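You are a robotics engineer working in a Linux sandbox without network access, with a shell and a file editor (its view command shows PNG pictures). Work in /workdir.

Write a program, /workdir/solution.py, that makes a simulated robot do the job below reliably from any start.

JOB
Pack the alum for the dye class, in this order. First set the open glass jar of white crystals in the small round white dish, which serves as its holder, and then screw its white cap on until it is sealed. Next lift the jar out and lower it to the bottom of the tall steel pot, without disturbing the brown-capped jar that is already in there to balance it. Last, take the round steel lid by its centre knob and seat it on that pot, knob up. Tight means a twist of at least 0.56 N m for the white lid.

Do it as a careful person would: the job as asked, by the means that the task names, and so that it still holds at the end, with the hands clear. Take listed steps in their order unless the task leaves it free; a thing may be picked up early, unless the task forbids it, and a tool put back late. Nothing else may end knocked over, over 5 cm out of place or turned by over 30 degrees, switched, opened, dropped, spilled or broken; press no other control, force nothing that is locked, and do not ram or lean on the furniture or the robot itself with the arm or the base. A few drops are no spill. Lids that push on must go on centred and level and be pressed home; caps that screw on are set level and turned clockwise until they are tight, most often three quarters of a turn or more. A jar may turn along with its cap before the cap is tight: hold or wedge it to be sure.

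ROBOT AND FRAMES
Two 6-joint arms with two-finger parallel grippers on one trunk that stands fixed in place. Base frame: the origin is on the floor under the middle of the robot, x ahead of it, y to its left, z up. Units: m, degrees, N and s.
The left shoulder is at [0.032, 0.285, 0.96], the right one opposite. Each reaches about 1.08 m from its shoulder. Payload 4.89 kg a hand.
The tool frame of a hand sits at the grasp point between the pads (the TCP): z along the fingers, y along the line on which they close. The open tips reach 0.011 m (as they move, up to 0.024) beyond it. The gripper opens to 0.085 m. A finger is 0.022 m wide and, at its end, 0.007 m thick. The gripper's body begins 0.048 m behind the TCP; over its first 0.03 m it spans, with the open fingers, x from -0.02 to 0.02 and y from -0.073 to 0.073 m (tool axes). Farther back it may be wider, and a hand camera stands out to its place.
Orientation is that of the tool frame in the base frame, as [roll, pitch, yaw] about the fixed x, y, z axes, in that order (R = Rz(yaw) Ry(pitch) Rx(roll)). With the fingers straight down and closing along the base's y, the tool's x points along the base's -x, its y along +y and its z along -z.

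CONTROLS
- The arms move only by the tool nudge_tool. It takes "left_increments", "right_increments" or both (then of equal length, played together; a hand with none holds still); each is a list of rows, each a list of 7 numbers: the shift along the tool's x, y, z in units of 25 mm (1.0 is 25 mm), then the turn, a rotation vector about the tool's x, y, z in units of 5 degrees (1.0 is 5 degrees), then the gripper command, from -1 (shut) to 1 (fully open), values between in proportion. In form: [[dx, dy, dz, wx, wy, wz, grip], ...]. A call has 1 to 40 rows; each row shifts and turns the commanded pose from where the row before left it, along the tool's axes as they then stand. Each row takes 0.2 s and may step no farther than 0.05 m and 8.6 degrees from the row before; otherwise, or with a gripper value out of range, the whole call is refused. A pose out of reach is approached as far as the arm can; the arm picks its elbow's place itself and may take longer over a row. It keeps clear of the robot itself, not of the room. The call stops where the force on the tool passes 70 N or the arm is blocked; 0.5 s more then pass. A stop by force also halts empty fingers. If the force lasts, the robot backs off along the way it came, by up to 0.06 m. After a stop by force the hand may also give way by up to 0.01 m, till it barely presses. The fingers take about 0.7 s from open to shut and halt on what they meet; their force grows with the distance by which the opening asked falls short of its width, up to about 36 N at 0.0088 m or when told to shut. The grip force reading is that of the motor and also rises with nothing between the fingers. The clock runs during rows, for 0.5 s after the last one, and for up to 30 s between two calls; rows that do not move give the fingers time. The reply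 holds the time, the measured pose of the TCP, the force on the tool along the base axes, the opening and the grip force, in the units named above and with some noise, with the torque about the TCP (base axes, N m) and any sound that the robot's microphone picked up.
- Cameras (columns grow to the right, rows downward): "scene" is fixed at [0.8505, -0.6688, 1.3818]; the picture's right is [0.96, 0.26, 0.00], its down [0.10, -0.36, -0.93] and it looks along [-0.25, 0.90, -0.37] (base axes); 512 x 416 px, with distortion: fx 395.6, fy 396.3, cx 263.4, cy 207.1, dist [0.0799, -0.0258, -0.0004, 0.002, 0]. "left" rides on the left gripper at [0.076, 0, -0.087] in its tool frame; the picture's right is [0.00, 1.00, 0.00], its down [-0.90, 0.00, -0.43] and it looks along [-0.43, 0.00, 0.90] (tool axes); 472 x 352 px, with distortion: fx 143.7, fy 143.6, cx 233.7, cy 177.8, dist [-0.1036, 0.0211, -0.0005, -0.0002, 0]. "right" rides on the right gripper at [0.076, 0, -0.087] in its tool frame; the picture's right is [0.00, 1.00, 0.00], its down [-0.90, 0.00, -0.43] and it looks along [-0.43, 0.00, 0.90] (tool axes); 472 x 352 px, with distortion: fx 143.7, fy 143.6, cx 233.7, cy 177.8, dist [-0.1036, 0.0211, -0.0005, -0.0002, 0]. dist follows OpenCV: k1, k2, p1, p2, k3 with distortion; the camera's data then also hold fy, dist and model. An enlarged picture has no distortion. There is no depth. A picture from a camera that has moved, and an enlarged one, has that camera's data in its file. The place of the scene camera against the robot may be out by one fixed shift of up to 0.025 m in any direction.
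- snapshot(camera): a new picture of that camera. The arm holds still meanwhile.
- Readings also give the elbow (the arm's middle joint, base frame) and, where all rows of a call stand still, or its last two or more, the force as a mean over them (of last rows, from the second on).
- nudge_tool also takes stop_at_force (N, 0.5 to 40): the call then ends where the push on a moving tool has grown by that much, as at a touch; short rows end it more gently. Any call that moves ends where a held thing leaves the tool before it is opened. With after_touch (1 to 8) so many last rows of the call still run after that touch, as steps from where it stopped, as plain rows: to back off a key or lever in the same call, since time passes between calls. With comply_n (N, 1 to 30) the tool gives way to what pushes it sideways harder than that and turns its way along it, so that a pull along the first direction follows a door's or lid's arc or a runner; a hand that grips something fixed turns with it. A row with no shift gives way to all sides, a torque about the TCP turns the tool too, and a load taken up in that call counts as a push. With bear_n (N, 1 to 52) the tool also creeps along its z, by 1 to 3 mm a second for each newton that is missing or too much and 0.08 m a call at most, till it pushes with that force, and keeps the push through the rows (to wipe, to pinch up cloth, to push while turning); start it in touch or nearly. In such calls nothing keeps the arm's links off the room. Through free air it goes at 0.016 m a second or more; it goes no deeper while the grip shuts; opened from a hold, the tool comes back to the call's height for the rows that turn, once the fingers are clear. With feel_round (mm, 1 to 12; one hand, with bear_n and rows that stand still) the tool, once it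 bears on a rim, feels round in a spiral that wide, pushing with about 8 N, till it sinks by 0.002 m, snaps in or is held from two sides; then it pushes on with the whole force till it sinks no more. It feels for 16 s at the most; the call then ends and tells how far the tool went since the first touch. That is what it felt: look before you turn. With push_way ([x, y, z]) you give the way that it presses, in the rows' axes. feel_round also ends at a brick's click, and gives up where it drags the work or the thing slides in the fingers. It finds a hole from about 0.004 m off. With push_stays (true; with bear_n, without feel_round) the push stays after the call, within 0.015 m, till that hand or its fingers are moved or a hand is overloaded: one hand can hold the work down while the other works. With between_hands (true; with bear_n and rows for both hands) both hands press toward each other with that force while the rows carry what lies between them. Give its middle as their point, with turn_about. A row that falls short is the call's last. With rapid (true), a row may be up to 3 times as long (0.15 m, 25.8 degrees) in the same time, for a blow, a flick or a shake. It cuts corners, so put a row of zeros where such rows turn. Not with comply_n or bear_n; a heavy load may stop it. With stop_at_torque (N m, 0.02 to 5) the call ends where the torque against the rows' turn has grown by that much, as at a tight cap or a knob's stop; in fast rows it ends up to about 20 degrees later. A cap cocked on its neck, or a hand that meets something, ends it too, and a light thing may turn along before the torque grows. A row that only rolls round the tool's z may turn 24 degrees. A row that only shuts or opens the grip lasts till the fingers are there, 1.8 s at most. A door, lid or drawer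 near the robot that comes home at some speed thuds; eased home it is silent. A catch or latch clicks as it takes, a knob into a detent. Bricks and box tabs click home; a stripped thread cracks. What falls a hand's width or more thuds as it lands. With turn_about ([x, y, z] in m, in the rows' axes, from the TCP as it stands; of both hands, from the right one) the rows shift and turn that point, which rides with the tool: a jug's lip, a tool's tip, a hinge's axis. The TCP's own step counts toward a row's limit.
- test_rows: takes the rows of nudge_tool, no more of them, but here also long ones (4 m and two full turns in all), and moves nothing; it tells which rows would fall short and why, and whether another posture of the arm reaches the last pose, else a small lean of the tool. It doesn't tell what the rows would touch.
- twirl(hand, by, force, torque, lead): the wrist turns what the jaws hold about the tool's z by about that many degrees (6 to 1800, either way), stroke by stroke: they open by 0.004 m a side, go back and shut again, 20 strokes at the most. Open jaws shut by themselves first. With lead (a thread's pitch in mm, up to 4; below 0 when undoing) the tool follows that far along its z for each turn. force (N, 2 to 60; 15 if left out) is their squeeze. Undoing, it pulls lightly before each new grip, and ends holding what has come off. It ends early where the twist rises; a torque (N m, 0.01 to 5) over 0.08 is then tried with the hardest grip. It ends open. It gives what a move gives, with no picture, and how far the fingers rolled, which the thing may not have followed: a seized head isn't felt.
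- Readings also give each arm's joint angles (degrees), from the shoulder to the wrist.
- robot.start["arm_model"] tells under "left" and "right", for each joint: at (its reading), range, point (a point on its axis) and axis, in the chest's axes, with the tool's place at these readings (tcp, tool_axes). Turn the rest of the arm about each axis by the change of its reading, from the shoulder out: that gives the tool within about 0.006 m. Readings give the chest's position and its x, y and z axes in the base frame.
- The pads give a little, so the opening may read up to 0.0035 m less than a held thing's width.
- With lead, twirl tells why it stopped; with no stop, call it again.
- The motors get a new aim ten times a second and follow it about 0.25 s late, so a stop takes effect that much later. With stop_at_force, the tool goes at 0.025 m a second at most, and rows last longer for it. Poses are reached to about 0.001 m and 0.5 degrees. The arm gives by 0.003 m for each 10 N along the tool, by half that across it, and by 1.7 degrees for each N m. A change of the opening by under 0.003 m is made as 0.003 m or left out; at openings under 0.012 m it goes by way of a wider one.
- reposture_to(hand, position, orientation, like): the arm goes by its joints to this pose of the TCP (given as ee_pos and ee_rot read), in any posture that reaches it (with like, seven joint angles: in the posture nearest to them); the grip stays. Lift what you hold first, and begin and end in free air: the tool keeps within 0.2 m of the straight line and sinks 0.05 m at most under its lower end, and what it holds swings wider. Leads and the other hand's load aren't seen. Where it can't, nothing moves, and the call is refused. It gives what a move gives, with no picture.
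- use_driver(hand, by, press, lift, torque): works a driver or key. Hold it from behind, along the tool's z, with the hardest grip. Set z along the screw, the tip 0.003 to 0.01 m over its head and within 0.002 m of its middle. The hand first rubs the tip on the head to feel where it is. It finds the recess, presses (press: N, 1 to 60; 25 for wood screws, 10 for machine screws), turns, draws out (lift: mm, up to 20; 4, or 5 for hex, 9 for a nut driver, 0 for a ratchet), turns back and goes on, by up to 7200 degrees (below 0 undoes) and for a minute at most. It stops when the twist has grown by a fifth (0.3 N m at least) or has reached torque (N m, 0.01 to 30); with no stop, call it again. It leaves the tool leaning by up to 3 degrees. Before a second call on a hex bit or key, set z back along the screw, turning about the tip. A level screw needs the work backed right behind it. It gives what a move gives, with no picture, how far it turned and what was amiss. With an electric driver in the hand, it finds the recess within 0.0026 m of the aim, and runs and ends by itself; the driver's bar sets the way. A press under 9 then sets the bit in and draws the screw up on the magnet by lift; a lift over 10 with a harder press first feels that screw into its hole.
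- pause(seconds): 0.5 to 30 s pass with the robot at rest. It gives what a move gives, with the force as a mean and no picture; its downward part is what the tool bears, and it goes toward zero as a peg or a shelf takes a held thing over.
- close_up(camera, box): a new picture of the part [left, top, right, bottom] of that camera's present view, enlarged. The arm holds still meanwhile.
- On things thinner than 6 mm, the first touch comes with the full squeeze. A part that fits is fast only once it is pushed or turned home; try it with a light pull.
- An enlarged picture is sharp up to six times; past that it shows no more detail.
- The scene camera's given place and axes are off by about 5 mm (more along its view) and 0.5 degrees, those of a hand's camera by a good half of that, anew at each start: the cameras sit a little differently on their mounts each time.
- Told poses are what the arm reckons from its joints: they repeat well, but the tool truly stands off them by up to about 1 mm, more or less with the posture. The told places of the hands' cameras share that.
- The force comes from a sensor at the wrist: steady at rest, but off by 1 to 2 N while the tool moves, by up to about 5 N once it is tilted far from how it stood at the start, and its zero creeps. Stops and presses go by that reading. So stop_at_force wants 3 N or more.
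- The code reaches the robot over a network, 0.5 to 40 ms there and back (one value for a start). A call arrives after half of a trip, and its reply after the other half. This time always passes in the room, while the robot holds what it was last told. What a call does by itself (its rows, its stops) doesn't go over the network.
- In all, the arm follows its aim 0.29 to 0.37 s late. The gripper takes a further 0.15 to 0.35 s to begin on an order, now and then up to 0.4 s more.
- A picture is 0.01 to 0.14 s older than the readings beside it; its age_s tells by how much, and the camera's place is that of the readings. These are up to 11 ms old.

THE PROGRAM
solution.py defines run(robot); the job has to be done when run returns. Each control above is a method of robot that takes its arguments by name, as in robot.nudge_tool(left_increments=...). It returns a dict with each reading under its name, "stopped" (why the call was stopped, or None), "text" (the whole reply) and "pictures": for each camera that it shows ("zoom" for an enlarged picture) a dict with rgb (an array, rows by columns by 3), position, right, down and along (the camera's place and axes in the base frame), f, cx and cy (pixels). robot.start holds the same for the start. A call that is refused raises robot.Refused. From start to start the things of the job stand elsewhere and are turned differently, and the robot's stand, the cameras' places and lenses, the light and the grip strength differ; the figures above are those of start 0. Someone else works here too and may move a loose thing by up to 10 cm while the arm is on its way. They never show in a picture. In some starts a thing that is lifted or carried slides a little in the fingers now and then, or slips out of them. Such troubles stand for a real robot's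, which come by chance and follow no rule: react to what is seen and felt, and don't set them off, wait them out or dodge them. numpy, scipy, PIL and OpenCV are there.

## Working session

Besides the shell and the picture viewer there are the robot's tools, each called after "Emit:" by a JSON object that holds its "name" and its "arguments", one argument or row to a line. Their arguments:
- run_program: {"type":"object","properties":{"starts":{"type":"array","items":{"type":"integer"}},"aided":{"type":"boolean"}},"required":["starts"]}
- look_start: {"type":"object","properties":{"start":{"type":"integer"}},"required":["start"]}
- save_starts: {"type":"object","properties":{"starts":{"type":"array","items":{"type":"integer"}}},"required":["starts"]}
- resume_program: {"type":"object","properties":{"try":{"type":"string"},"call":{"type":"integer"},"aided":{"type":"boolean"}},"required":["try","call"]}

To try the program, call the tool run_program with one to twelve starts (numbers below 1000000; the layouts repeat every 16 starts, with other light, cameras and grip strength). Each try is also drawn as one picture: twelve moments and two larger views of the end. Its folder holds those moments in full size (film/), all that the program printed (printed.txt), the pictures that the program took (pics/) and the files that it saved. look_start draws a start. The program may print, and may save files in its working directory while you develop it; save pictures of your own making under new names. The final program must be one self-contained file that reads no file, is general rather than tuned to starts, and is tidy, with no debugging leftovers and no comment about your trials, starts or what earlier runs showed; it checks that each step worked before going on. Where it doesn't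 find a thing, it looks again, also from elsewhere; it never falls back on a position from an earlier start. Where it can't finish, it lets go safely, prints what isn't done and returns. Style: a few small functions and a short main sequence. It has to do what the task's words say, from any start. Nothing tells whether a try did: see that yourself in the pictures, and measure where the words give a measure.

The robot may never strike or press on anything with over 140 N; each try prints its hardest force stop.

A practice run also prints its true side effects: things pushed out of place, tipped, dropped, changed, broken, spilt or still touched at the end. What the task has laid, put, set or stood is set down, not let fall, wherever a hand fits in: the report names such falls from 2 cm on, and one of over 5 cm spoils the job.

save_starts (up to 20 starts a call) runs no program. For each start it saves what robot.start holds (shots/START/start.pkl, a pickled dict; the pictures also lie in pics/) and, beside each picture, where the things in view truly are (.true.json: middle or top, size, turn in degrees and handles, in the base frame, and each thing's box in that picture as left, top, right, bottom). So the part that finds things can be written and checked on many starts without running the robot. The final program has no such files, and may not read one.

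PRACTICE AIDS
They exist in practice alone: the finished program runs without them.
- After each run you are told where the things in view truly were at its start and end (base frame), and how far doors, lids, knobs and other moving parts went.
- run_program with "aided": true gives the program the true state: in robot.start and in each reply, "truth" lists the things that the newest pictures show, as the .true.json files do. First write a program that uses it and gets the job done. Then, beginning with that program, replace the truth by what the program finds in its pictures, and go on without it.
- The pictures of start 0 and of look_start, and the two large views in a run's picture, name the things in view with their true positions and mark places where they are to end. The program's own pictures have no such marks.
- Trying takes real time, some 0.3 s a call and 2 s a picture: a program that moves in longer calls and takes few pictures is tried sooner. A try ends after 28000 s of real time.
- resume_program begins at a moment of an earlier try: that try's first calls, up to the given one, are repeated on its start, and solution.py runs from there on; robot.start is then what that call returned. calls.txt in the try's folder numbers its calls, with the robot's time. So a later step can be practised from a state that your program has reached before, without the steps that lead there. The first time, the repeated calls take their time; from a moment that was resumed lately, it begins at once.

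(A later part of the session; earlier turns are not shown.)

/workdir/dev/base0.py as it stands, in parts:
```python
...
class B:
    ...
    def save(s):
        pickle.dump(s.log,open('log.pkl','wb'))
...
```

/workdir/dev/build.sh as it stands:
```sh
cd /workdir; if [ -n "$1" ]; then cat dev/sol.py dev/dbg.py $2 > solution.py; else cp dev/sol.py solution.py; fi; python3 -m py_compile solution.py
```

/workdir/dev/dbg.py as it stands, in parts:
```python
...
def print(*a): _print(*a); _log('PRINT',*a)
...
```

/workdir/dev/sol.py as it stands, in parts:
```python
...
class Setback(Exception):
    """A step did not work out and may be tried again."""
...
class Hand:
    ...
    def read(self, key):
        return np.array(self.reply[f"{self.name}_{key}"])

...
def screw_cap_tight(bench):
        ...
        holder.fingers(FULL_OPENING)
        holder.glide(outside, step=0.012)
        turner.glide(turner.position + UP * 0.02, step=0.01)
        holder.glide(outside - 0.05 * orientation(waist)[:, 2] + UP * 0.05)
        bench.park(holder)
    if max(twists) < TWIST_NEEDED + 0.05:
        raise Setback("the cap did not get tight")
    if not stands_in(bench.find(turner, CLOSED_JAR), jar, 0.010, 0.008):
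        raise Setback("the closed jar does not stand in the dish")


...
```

Emit:
{"name": "run_program", "arguments": {
  "starts": [1008,1009,1010,1011,1012,1013,1014,1015]
}}

```text
start 1008: the program ran to its end; ended at 432 s after 216 calls; force stops 0; side effects: none; picture: runs/022_start1008/film.png
truly, at the start (base frame, m): alum jar middle [0.619, -0.065, 0.909], turned 104.0 degrees; weighing dish top [0.687, 0.059, 0.868], turned 27.0 degrees; mordant pot middle [0.887, 0.02, 0.956], turned -91.0 degrees; stock pot lid middle [0.746, 0.407, 0.89], turned -71.0 degrees
truly, at the end (base frame, m): alum jar middle [0.89, -0.023, 0.914], turned 73.0 degrees; weighing dish top [0.687, 0.059, 0.868], turned 27.0 degrees; mordant pot middle [0.887, 0.02, 0.956], turned -91.0 degrees; stock pot lid middle [0.887, 0.02, 1.074], turned -99.0 degrees; sponge middle [0.7, -0.61, 0.876]
truly, parts that move: woad dye bottle pump slides from 0 (shut) to 13 (open) mm: -0 at the start, -0 to -0 on the way, -0 at the end; dye bench second drawer slides from 0 (shut) to 340 (open) mm: 0 at the start, 0 to 0 on the way, 0 at the end; weld dye bottle pump slides from 0 (shut) to 13 (open) mm: -0 at the start, -0 to -0 on the way, -0 at the end; dye bench third drawer slides from 0 (shut) to 340 (open) mm: 0 at the start, 0 to 0 on the way, 0 at the end; small spray bottle trigger turns from 0 (shut) to 20 (open) degrees: -0 at the start, -0 to -0 on the way, -0 at the end; madder dye bottle pump slides from 0 (shut) to 13 (open) mm: -0 at the start, -0 to -0 on the way, -0 at the end; right hot plate heat dial turns from 210 (shut) to 0 (open) degrees: 210 at the start, 210 to 210 on the way, 210 at the end; dye bench first drawer slides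 from 0 (shut) to 340 (open) mm: 0 at the start, 0 to 0 on the way, 0 at the end
The alum is packed.

start 1009: the program ran to its end; ended at 426 s after 218 calls; force stops 0; side effects: none; picture: runs/022_start1009/film.png
truly, at the start (base frame, m): alum jar middle [0.644, -0.175, 0.909], turned 91.0 degrees; weighing dish top [0.669, -0.004, 0.868], turned -17.0 degrees; mordant pot middle [0.887, -0.13, 0.956], turned -91.0 degrees; stock pot lid middle [0.805, 0.261, 0.89], turned -58.0 degrees
truly, at the end (base frame, m): alum jar middle [0.917, -0.168, 0.914], turned 50.0 degrees; weighing dish top [0.669, -0.004, 0.868], turned -17.0 degrees; mordant pot middle [0.887, -0.13, 0.956], turned -91.0 degrees; stock pot lid middle [0.886, -0.13, 1.075], turned -82.0 degrees; tongs middle [0.665, 0.654, 0.875], turned -90.0 degrees; right hot plate heat dial middle [0.774, 0.565, 0.903], turned to 210.0 degrees (shut 210.0, open 0.0)
truly, parts that move: right hot plate heat dial turns from 210 (shut) to 0 (open) degrees: 210 at the start, 210 to 210 on the way, 210 at the end; woad dye bottle pump slides from 0 (shut) to 13 (open) mm: -0 at the start, -0 to -0 on the way, -0 at the end; weld dye bottle pump slides from 0 (shut) to 13 (open) mm: -0 at the start, -0 to -0 on the way, -0 at the end; dye bench second drawer slides from 0 (shut) to 340 (open) mm: 0 at the start, 0 to 0 on the way, 0 at the end; kitchen scale tare button slides from 0 (shut) to 2 (open) mm: -0 at the start, -0 to -0 on the way, -0 at the end; dye bench third drawer slides from 0 (shut) to 340 (open) mm: 0 at the start, 0 to 0 on the way, 0 at the end; small spray bottle trigger turns from 0 (shut) to 20 (open) degrees: -0 at the start, -0 to -0 on the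 way, -0 at the end; madder dye bottle pump slides from 0 (shut) to 13 (open) mm: -0 at the start, -0 to -0 on the way, -0 at the end
The alum is packed.

start 1010: the program ran to its end; ended at 478 s after 241 calls; force stops 0; side effects: none; picture: runs/022_start1010/film.png
truly, at the start (base frame, m): alum jar middle [0.596, -0.204, 0.909], turned -177.0 degrees; weighing dish top [0.618, -0.096, 0.868], turned 0.0 degrees; mordant pot middle [0.887, -0.13, 0.956], turned -91.0 degrees; stock pot lid middle [0.758, 0.259, 0.89], turned 31.0 degrees
truly, at the end (base frame, m): alum jar middle [0.916, -0.165, 0.914], turned 114.0 degrees; weighing dish top [0.618, -0.096, 0.868], turned 0.0 degrees; mordant pot middle [0.887, -0.13, 0.956], turned -91.0 degrees; stock pot lid middle [0.887, -0.13, 1.074], turned 6.0 degrees; tongs middle [0.665, 0.654, 0.875], turned -90.0 degrees; right hot plate heat dial middle [0.773, 0.565, 0.903], turned to 210.0 degrees (shut 210.0, open 0.0)
truly, parts that move: woad dye bottle pump slides from 0 (shut) to 13 (open) mm: -0 at the start, -0 to -0 on the way, -0 at the end; weld dye bottle pump slides from 0 (shut) to 13 (open) mm: -0 at the start, -0 to -0 on the way, -0 at the end; dye bench second drawer slides from 0 (shut) to 340 (open) mm: 0 at the start, 0 to 0 on the way, 0 at the end; kitchen scale tare button slides from 0 (shut) to 2 (open) mm: -0 at the start, -0 to -0 on the way, -0 at the end; dye bench third drawer slides from 0 (shut) to 340 (open) mm: 0 at the start, 0 to 0 on the way, 0 at the end; right hot plate heat dial turns from 210 (shut) to 0 (open) degrees: 210 at the start, 210 to 210 on the way, 210 at the end; small spray bottle trigger turns from 0 (shut) to 20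 (open) degrees: -0 at the start, -0 to -0 on the way, -0 at the end; madder dye bottle pump slides from 0 (shut) to 13 (open) mm: -0 at the start, -0 to -0 on the way, -0 at the end
Setback in lowering the jar into the pot: the right hand was stopped: stopped in row 15 (right hand): the held thing left the tool; the commanded pose is now the measured one
The alum is packed.

start 1011: the program ran to its end; ended at 462 s after 242 calls; force stops 0; side effects: none; picture: runs/022_start1011/film.png
truly, at the start (base frame, m): alum jar middle [0.703, -0.141, 0.909], turned 146.0 degrees; weighing dish top [0.618, 0.013, 0.868], turned 146.0 degrees; mordant pot middle [0.887, -0.03, 0.956], turned -91.0 degrees; stock pot lid middle [0.722, 0.36, 0.89], turned 133.0 degrees
truly, at the end (base frame, m): weighing dish top [0.618, 0.013, 0.868], turned 146.0 degrees; mordant pot middle [0.887, -0.03, 0.956], turned -91.0 degrees; stock pot lid middle [0.885, -0.03, 1.075], turned 110.0 degrees; kitchen scale middle [0.77, -0.4, 0.869], turned -90.0 degrees
truly, parts that move: woad dye bottle pump slides from 0 (shut) to 13 (open) mm: -0 at the start, -0 to -0 on the way, -0 at the end; dye bench second drawer slides from 0 (shut) to 340 (open) mm: 0 at the start, 0 to 0 on the way, 0 at the end; dye bench third drawer slides from 0 (shut) to 340 (open) mm: 0 at the start, 0 to 0 on the way, 0 at the end; weld dye bottle pump slides from 0 (shut) to 13 (open) mm: -0 at the start, -0 to -0 on the way, -0 at the end; small spray bottle trigger turns from 0 (shut) to 20 (open) degrees: -0 at the start, -0 to -0 on the way, -0 at the end; madder dye bottle pump slides from 0 (shut) to 13 (open) mm: -0 at the start, -0 to -0 on the way, -0 at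 the end; right hot plate heat dial turns from 210 (shut) to 0 (open) degrees: 210 at the start, 210 to 210 on the way, 210 at the end; dye bench first drawer slides from 0 (shut) to 340 (open) mm: 0 at the start, 0 to 0 on the way, 0 at the end
Setback in seating the lid on the pot: the left hand was stopped: stopped in row 16 (left hand): the held thing left the tool; the commanded pose is now the measured one
The alum is packed.

start 1012: the program ran to its end; ended at 421 s after 218 calls; force stops 0; side effects: none; picture: runs/022_start1012/film.png
truly, at the start (base frame, m): alum jar middle [0.742, -0.079, 0.909], turned -43.0 degrees; weighing dish top [0.75, 0.061, 0.868], turned -156.0 degrees; mordant pot middle [0.937, 0.02, 0.956], turned -91.0 degrees; stock pot lid middle [0.736, 0.437, 0.89], turned -3.0 degrees
truly, at the end (base frame, m): alum jar middle [0.948, -0.017, 0.914], turned -53.0 degrees; weighing dish top [0.75, 0.061, 0.868], turned -156.0 degrees; mordant pot middle [0.937, 0.02, 0.956], turned -91.0 degrees; stock pot lid middle [0.936, 0.02, 1.074], turned -33.0 degrees
truly, parts that move: woad dye bottle pump slides from 0 (shut) to 13 (open) mm: -0 at the start, -0 to -0 on the way, -0 at the end; weld dye bottle pump slides from 0 (shut) to 13 (open) mm: -0 at the start, -0 to -0 on the way, -0 at the end; dye bench second drawer slides from 0 (shut) to 340 (open) mm: 0 at the start, 0 to 0 on the way, 0 at the end; dye bench third drawer slides from 0 (shut) to 340 (open) mm: 0 at the start, 0 to 0 on the way, 0 at the end; small spray bottle trigger turns from 0 (shut) to 20 (open) degrees: -0 at the start, -0 to -0 on the way, -0 at the end; madder dye bottle pump slides from 0 (shut) to 13 (open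) mm: -0 at the start, -0 to -0 on the way, -0 at the end; right hot plate heat dial turns from 210 (shut) to 0 (open) degrees: 210 at the start, 210 to 210 on the way, 210 at the end; dye bench first drawer slides from 0 (shut) to 340 (open) mm: 0 at the start, 0 to 0 on the way, 0 at the end
The alum is packed.

start 1013: the program ran to its end; ended at 445 s after 224 calls; force stops 0; side effects: none; picture: runs/022_start1013/film.png
truly, at the start (base frame, m): alum jar middle [0.703, -0.151, 0.909], turned -58.0 degrees; weighing dish top [0.619, -0.041, 0.868], turned -90.0 degrees; mordant pot middle [0.887, -0.13, 0.956], turned -91.0 degrees; stock pot lid middle [0.802, 0.273, 0.89], turned -67.0 degrees
truly, at the end (base frame, m): weighing dish top [0.619, -0.041, 0.868], turned -90.0 degrees; mordant pot middle [0.887, -0.13, 0.956], turned -91.0 degrees; stock pot lid middle [0.885, -0.129, 1.074], turned -91.0 degrees; tongs middle [0.665, 0.654, 0.875], turned -90.0 degrees; right hot plate heat dial middle [0.774, 0.565, 0.903], turned to 210.0 degrees (shut 210.0, open 0.0)
truly, parts that move: right hot plate heat dial turns from 210 (shut) to 0 (open) degrees: 210 at the start, 210 to 210 on the way, 210 at the end; woad dye bottle pump slides from 0 (shut) to 13 (open) mm: -0 at the start, -0 to -0 on the way, -0 at the end; weld dye bottle pump slides from 0 (shut) to 13 (open) mm: -0 at the start, -0 to -0 on the way, -0 at the end; dye bench second drawer slides from 0 (shut) to 340 (open) mm: 0 at the start, 0 to 0 on the way, 0 at the end; kitchen scale tare button slides from 0 (shut) to 2 (open) mm: -0 at the start, -0 to -0 on the way, -0 at the end; dye bench third drawer slides from 0 (shut) to 340 (open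) mm: 0 at the start, 0 to 0 on the way, 0 at the end; small spray bottle trigger turns from 0 (shut) to 20 (open) degrees: -0 at the start, -0 to -0 on the way, -0 at the end; madder dye bottle pump slides from 0 (shut) to 13 (open) mm: -0 at the start, -0 to -0 on the way, -0 at the end
The alum is packed.

start 1014: the program ran to its end; ended at 435 s after 218 calls; force stops 0; side effects: none; picture: runs/022_start1014/film.png
truly, at the start (base frame, m): alum jar middle [0.672, -0.163, 0.909], turned 99.0 degrees; weighing dish top [0.737, -0.043, 0.868], turned 65.0 degrees; mordant pot middle [0.937, -0.08, 0.956], turned -91.0 degrees; stock pot lid middle [0.869, 0.27, 0.89], turned -61.0 degrees
truly, at the end (base frame, m): weighing dish top [0.737, -0.043, 0.868], turned 65.0 degrees; mordant pot middle [0.937, -0.08, 0.956], turned -91.0 degrees; stock pot lid middle [0.936, -0.08, 1.075], turned -82.0 degrees
truly, parts that move: woad dye bottle pump slides from 0 (shut) to 13 (open) mm: -0 at the start, -0 to -0 on the way, -0 at the end; dye bench second drawer slides from 0 (shut) to 340 (open) mm: 0 at the start, 0 to 0 on the way, 0 at the end; weld dye bottle pump slides from 0 (shut) to 13 (open) mm: -0 at the start, -0 to -0 on the way, -0 at the end; kitchen scale tare button slides from 0 (shut) to 2 (open) mm: -0 at the start, -0 to -0 on the way, -0 at the end; dye bench third drawer slides from 0 (shut) to 340 (open) mm: 0 at the start, 0 to 0 on the way, 0 at the end; small spray bottle trigger turns from 0 (shut) to 20 (open) degrees: -0 at the start, -0 to -0 on the way, -0 at the end; right hot plate heat dial turns from 210 (shut) to 0 (open) degrees: 210 at the start, 210 to 210 on the way, 210 at the end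; madder dye bottle pump slides from 0 (shut) to 13 (open) mm: -0 at the start, -0 to -0 on the way, -0 at the end
The alum is packed.

start 1015: the program ran to its end; ended at 425 s after 212 calls; force stops 0; side effects: none; picture: runs/022_start1015/film.png
truly, at the start (base frame, m): alum jar middle [0.605, -0.031, 0.909], turned 93.0 degrees; weighing dish top [0.634, 0.079, 0.868], turned 99.0 degrees; mordant pot middle [0.887, -0.03, 0.956], turned -91.0 degrees; stock pot lid middle [0.857, 0.344, 0.89], turned -21.0 degrees
truly, at the end (base frame, m): alum jar middle [0.896, -0.067, 0.914], turned 59.0 degrees; weighing dish top [0.634, 0.079, 0.868], turned 99.0 degrees; mordant pot middle [0.887, -0.03, 0.956], turned -91.0 degrees; stock pot lid middle [0.886, -0.031, 1.075], turned -46.0 degrees; kitchen scale middle [0.77, -0.4, 0.869], turned -90.0 degrees
truly, parts that move: woad dye bottle pump slides from 0 (shut) to 13 (open) mm: -0 at the start, -0 to -0 on the way, -0 at the end; dye bench second drawer slides from 0 (shut) to 340 (open) mm: 0 at the start, 0 to 0 on the way, 0 at the end; dye bench third drawer slides from 0 (shut) to 340 (open) mm: 0 at the start, 0 to 0 on the way, 0 at the end; weld dye bottle pump slides from 0 (shut) to 13 (open) mm: -0 at the start, -0 to -0 on the way, -0 at the end; small spray bottle trigger turns from 0 (shut) to 20 (open) degrees: -0 at the start, -0 to -0 on the way, -0 at the end; madder dye bottle pump slides from 0 (shut) to 13 (open) mm: -0 at the start, -0 to -0 on the way, -0 at the end; right hot plate heat dial turns from 210 (shut) to 0 (open) degrees: 210 at the start, 210 to 210 on the way, 210 at the end; dye bench first drawer slides from 0 (shut) to 340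 (open) mm: 0 at the start, 0 to 0 on the way, 0 at the end
The alum is packed.
```

```bash
cd /workdir; ls runs/022_start1011 runs/022_start1011/film; ls runs/022_start1011/pics | wc -l; sed -n 100,175p runs/022_start1011/calls.txt | cut -c1-220
```

```text
runs/022_start1011:
calls.txt
film
film.png
pics
printed.txt
solution.py

runs/022_start1011/film:
00_0s.png
01_30s.png
02_50s.png
03_76s.png
04_105s.png
05_125s.png
06_163s.png
07_200s.png
08_250s.png
09_321s.png
10_381s.png
11_462s.png
158
100 169.7 s nudge_tool
101 171.3 s nudge_tool
102 171.3 s close_up
103 178.4 s nudge_tool
104 180.4 s nudge_tool
105 180.4 s close_up
106 182.7 s nudge_tool
107 183.7 s nudge_tool
108 185.7 s nudge_tool
109 189.1 s nudge_tool
110 190.7 s nudge_tool
111 193.9 s nudge_tool
112 194.9 s nudge_tool
113 196.9 s nudge_tool
114 200.3 s nudge_tool
115 202.4 s nudge_tool
116 205.6 s nudge_tool
117 206.6 s nudge_tool
118 208.4 s nudge_tool
119 211.8 s nudge_tool
120 213.4 s nudge_tool
121 216.6 s nudge_tool
122 217.6 s nudge_tool
123 218.6 s nudge_tool
124 220.4 s nudge_tool
125 223.8 s nudge_tool
126 225.8 s nudge_tool
127 229.2 s nudge_tool
128 230.3 s nudge_tool
129 232.1 s nudge_tool
130 234.2 s nudge_tool
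131 235.2 s nudge_tool
132 236.2 s nudge_tool
133 237.2 s nudge_tool
134 238.2 s nudge_tool
135 239.2 s nudge_tool
136 240.2 s nudge_tool
137 241.2 s nudge_tool
138 242.4 s nudge_tool
139 243.4 s nudge_tool
140 244.6 s nudge_tool
141 248.4 s nudge_tool
142 250.1 s nudge_tool
143 251.7 s nudge_tool
144 253.1 s nudge_tool
145 257.9 s nudge_tool
146 258.9 s nudge_tool
147 262.5 s nudge_tool
148 262.5 s close_up
149 265.2 s nudge_tool
150 265.2 s close_up
151 266.4 s nudge_tool
152 266.4 s close_up
153 266.5 s close_up
154 269.1 s nudge_tool
155 269.1 s close_up
156 274.1 s nudge_tool
157 275.5 s nudge_tool
158 281.9 s nudge_tool
159 288.3 s nudge_tool
160 289.3 s nudge_tool
161 289.3 s close_up
162 290.4 s nudge_tool
163 294.4 s nudge_tool
164 294.4 s close_up
165 296.2 s nudge_tool
166 296.2 s close_up
167 302.3 s nudge_tool
168 302.3 s close_up
169 306.9 s nudge_tool
170 306.9 s close_up
171 307.1 s close_up
172 313.9 s nudge_tool
173 313.9 s close_up
174 320.7 s nudge_tool
175 321.7 s nudge_tool
```

View /workdir/runs/022_start1011/film.png

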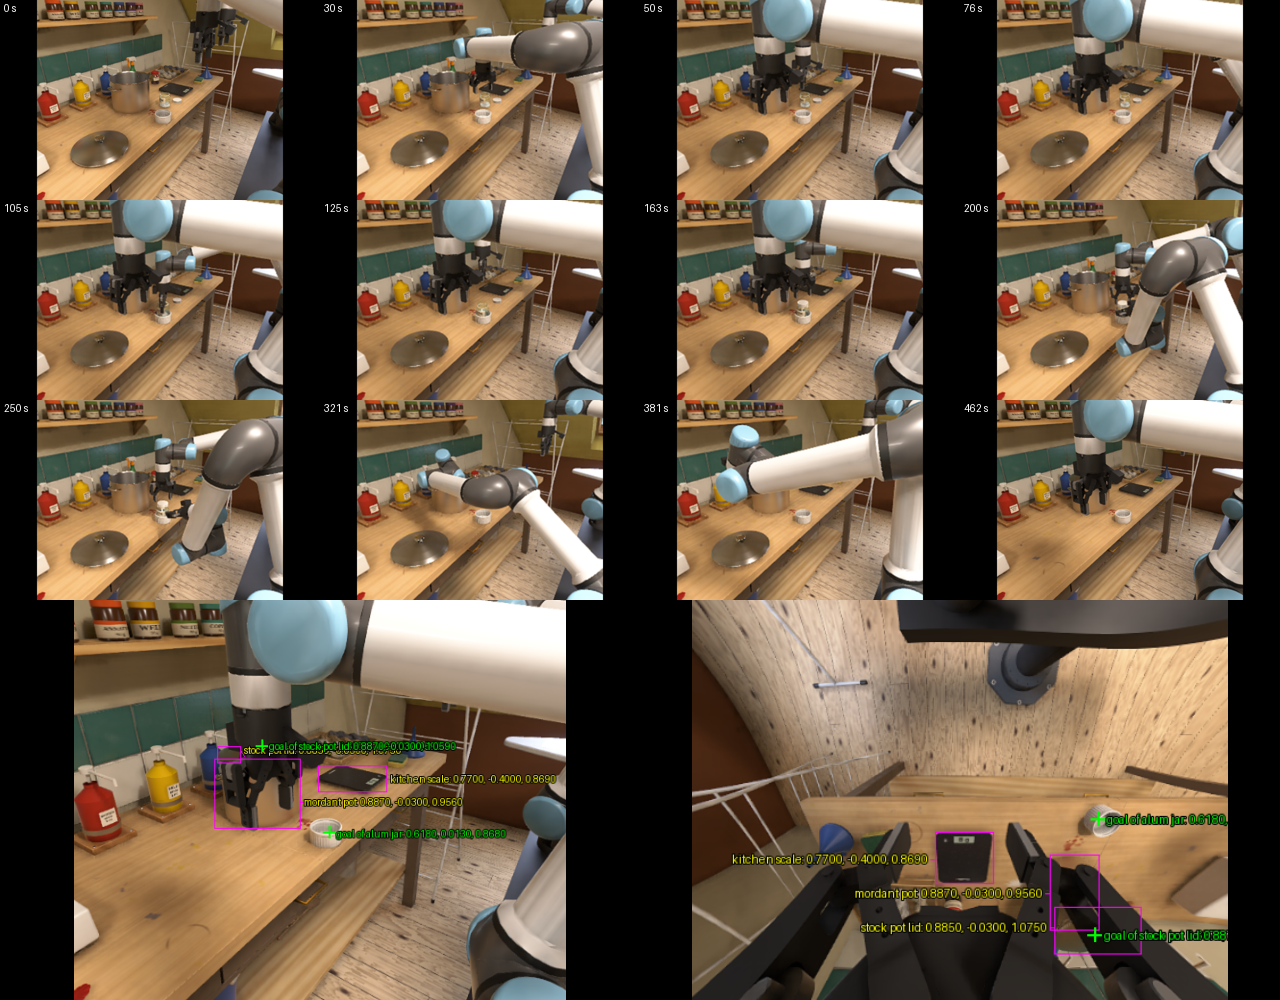

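```bash
cd /workdir && for s in 1010 1011 1013 1014; do echo == $s; ls runs/022_start$s/pics | grep png | tail -32 | tr '\n' ' '; echo; done
```

```text
== 1010
187_zoom.png 189_zoom.png 194_zoom.png 197_zoom.png 199_zoom.png 205_zoom.png 207_zoom.png 208_zoom.png 210_zoom.png 215_zoom.png 218_zoom.png 220_zoom.png 223_zoom.png 225_zoom.png 226_zoom.png 228_zoom.png 233_zoom.png 235_zoom.png 243_zoom.png 246_zoom.png 247_zoom.png 249_zoom.png 255_zoom.png 258_zoom.png 260_zoom.png 263_zoom.png 265_zoom.png 267_zoom.png 269_zoom.png 271_zoom.png 274_zoom.png 281_zoom.png 
== 1011
182_zoom.png 183_zoom.png 185_zoom.png 192_zoom.png 195_zoom.png 197_zoom.png 200_zoom.png 202_zoom.png 203_zoom.png 205_zoom.png 210_zoom.png 218_zoom.png 220_zoom.png 221_zoom.png 223_zoom.png 229_zoom.png 232_zoom.png 234_zoom.png 236_zoom.png 238_zoom.png 244_zoom.png 246_zoom.png 252_zoom.png 255_zoom.png 257_zoom.png 259_zoom.png 261_zoom.png 264_zoom.png 266_zoom.png 268_zoom.png 272_zoom.png 279_zoom.png 
== 1013
117_zoom.png 119_zoom.png 127_zoom.png 131_zoom.png 179_zoom.png 182_zoom.png 184_zoom.png 185_zoom.png 187_zoom.png 192_zoom.png 195_zoom.png 197_zoom.png 199_zoom.png 202_zoom.png 203_zoom.png 205_zoom.png 209_zoom.png 218_zoom.png 221_zoom.png 222_zoom.png 224_zoom.png 230_zoom.png 234_zoom.png 236_zoom.png 238_zoom.png 241_zoom.png 243_zoom.png 245_zoom.png 247_zoom.png 251_zoom.png 255_zoom.png 261_zoom.png 
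== 1014
110_zoom.png 112_zoom.png 120_zoom.png 124_zoom.png 174_zoom.png 176_zoom.png 178_zoom.png 179_zoom.png 181_zoom.png 187_zoom.png 190_zoom.png 192_zoom.png 195_zoom.png 197_zoom.png 198_zoom.png 200_zoom.png 205_zoom.png 207_zoom.png 215_zoom.png 218_zoom.png 219_zoom.png 222_zoom.png 227_zoom.png 230_zoom.png 233_zoom.png 235_zoom.png 237_zoom.png 239_zoom.png 241_zoom.png 243_zoom.png 247_zoom.png 253_zoom.png 
```

```bash
cd /workdir && cat > dev/sheet.py <<'EOF'
import sys,glob
from PIL import Image,ImageDraw
rows=[]
for spec in sys.argv[1:]:
    run,ids=spec.split(':')
    rows.append([(run[-4:]+' '+i,Image.open(glob.glob(f'runs/{run}/pics/{i}_*.png')[0]).convert('RGB')) for i in ids.split(',')])
W=250
im=Image.new('RGB',(W*max(map(len,rows)),W*len(rows)))
for r,row in enumerate(rows):
    for c,(t,p) in enumerate(row):
        p.thumbnail((W,W)); im.paste(p,(c*W,r*W)); ImageDraw.Draw(im).text((c*W+3,r*W+3),t,fill='yellow')
im.save('/tmp/show.png')
EOF
python3 dev/sheet.py 022_start1011:205,210,218,220,238,279 022_start1013:205,209,218,221,245,261 022_start1014:200,205,207,215,241,253 022_start1010:187,189,194,197,199,205
```

```text
(no output)
```

View /tmp/show.png

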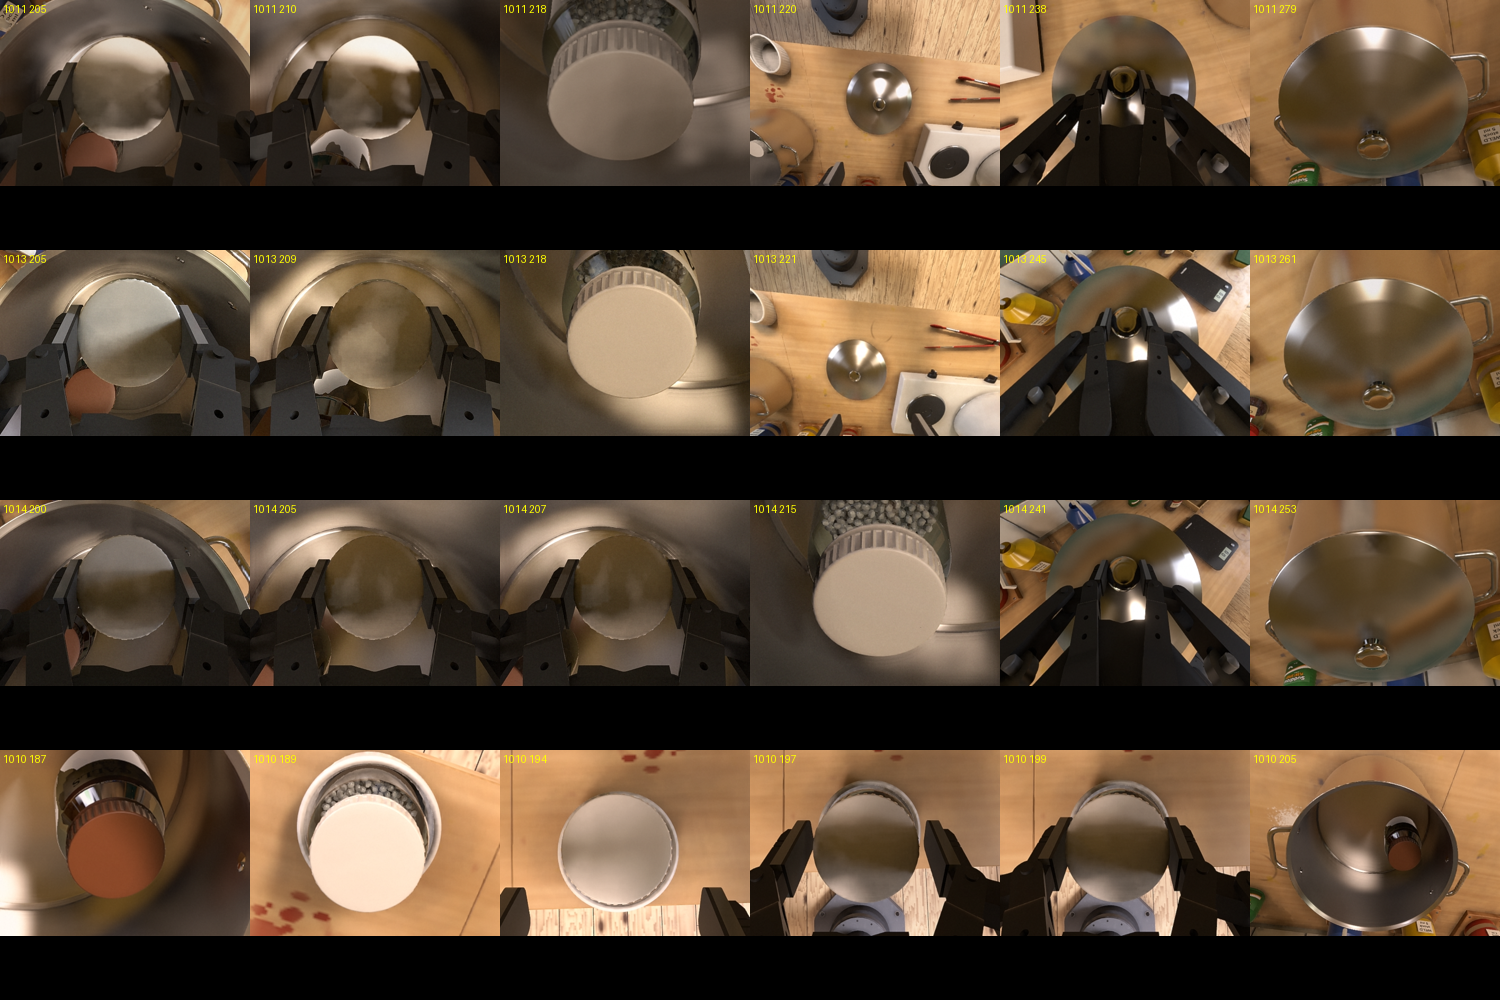

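```bash
cd /workdir && python3 - <<'EOF'
p='dev/sol.py'
s=open(p).read()
old='''        raise Setback("the closed jar does not stand in the dish")
'''
assert s.count(old)==1
s=s.replace(old,old+'''    print(f"The cap is sealed with a twist of {max(twists):.2f} N m.")
''')
open(p,'w').write(s)
EOF
sh dev/build.sh; cp dev/sol.py dev/sol_v5.py; diff dev/sol_v4.py solution.py; grep -n "open(\|pickle\|truth\|import" solution.py
```

```text
732a733
>     print(f"The cap is sealed with a twist of {max(twists):.2f} N m.")
7:from collections import namedtuple
8:from itertools import product
10:import cv2
11:import numpy as np
12:from scipy.optimize import least_squares
13:from scipy.spatial.transform import Rotation
```

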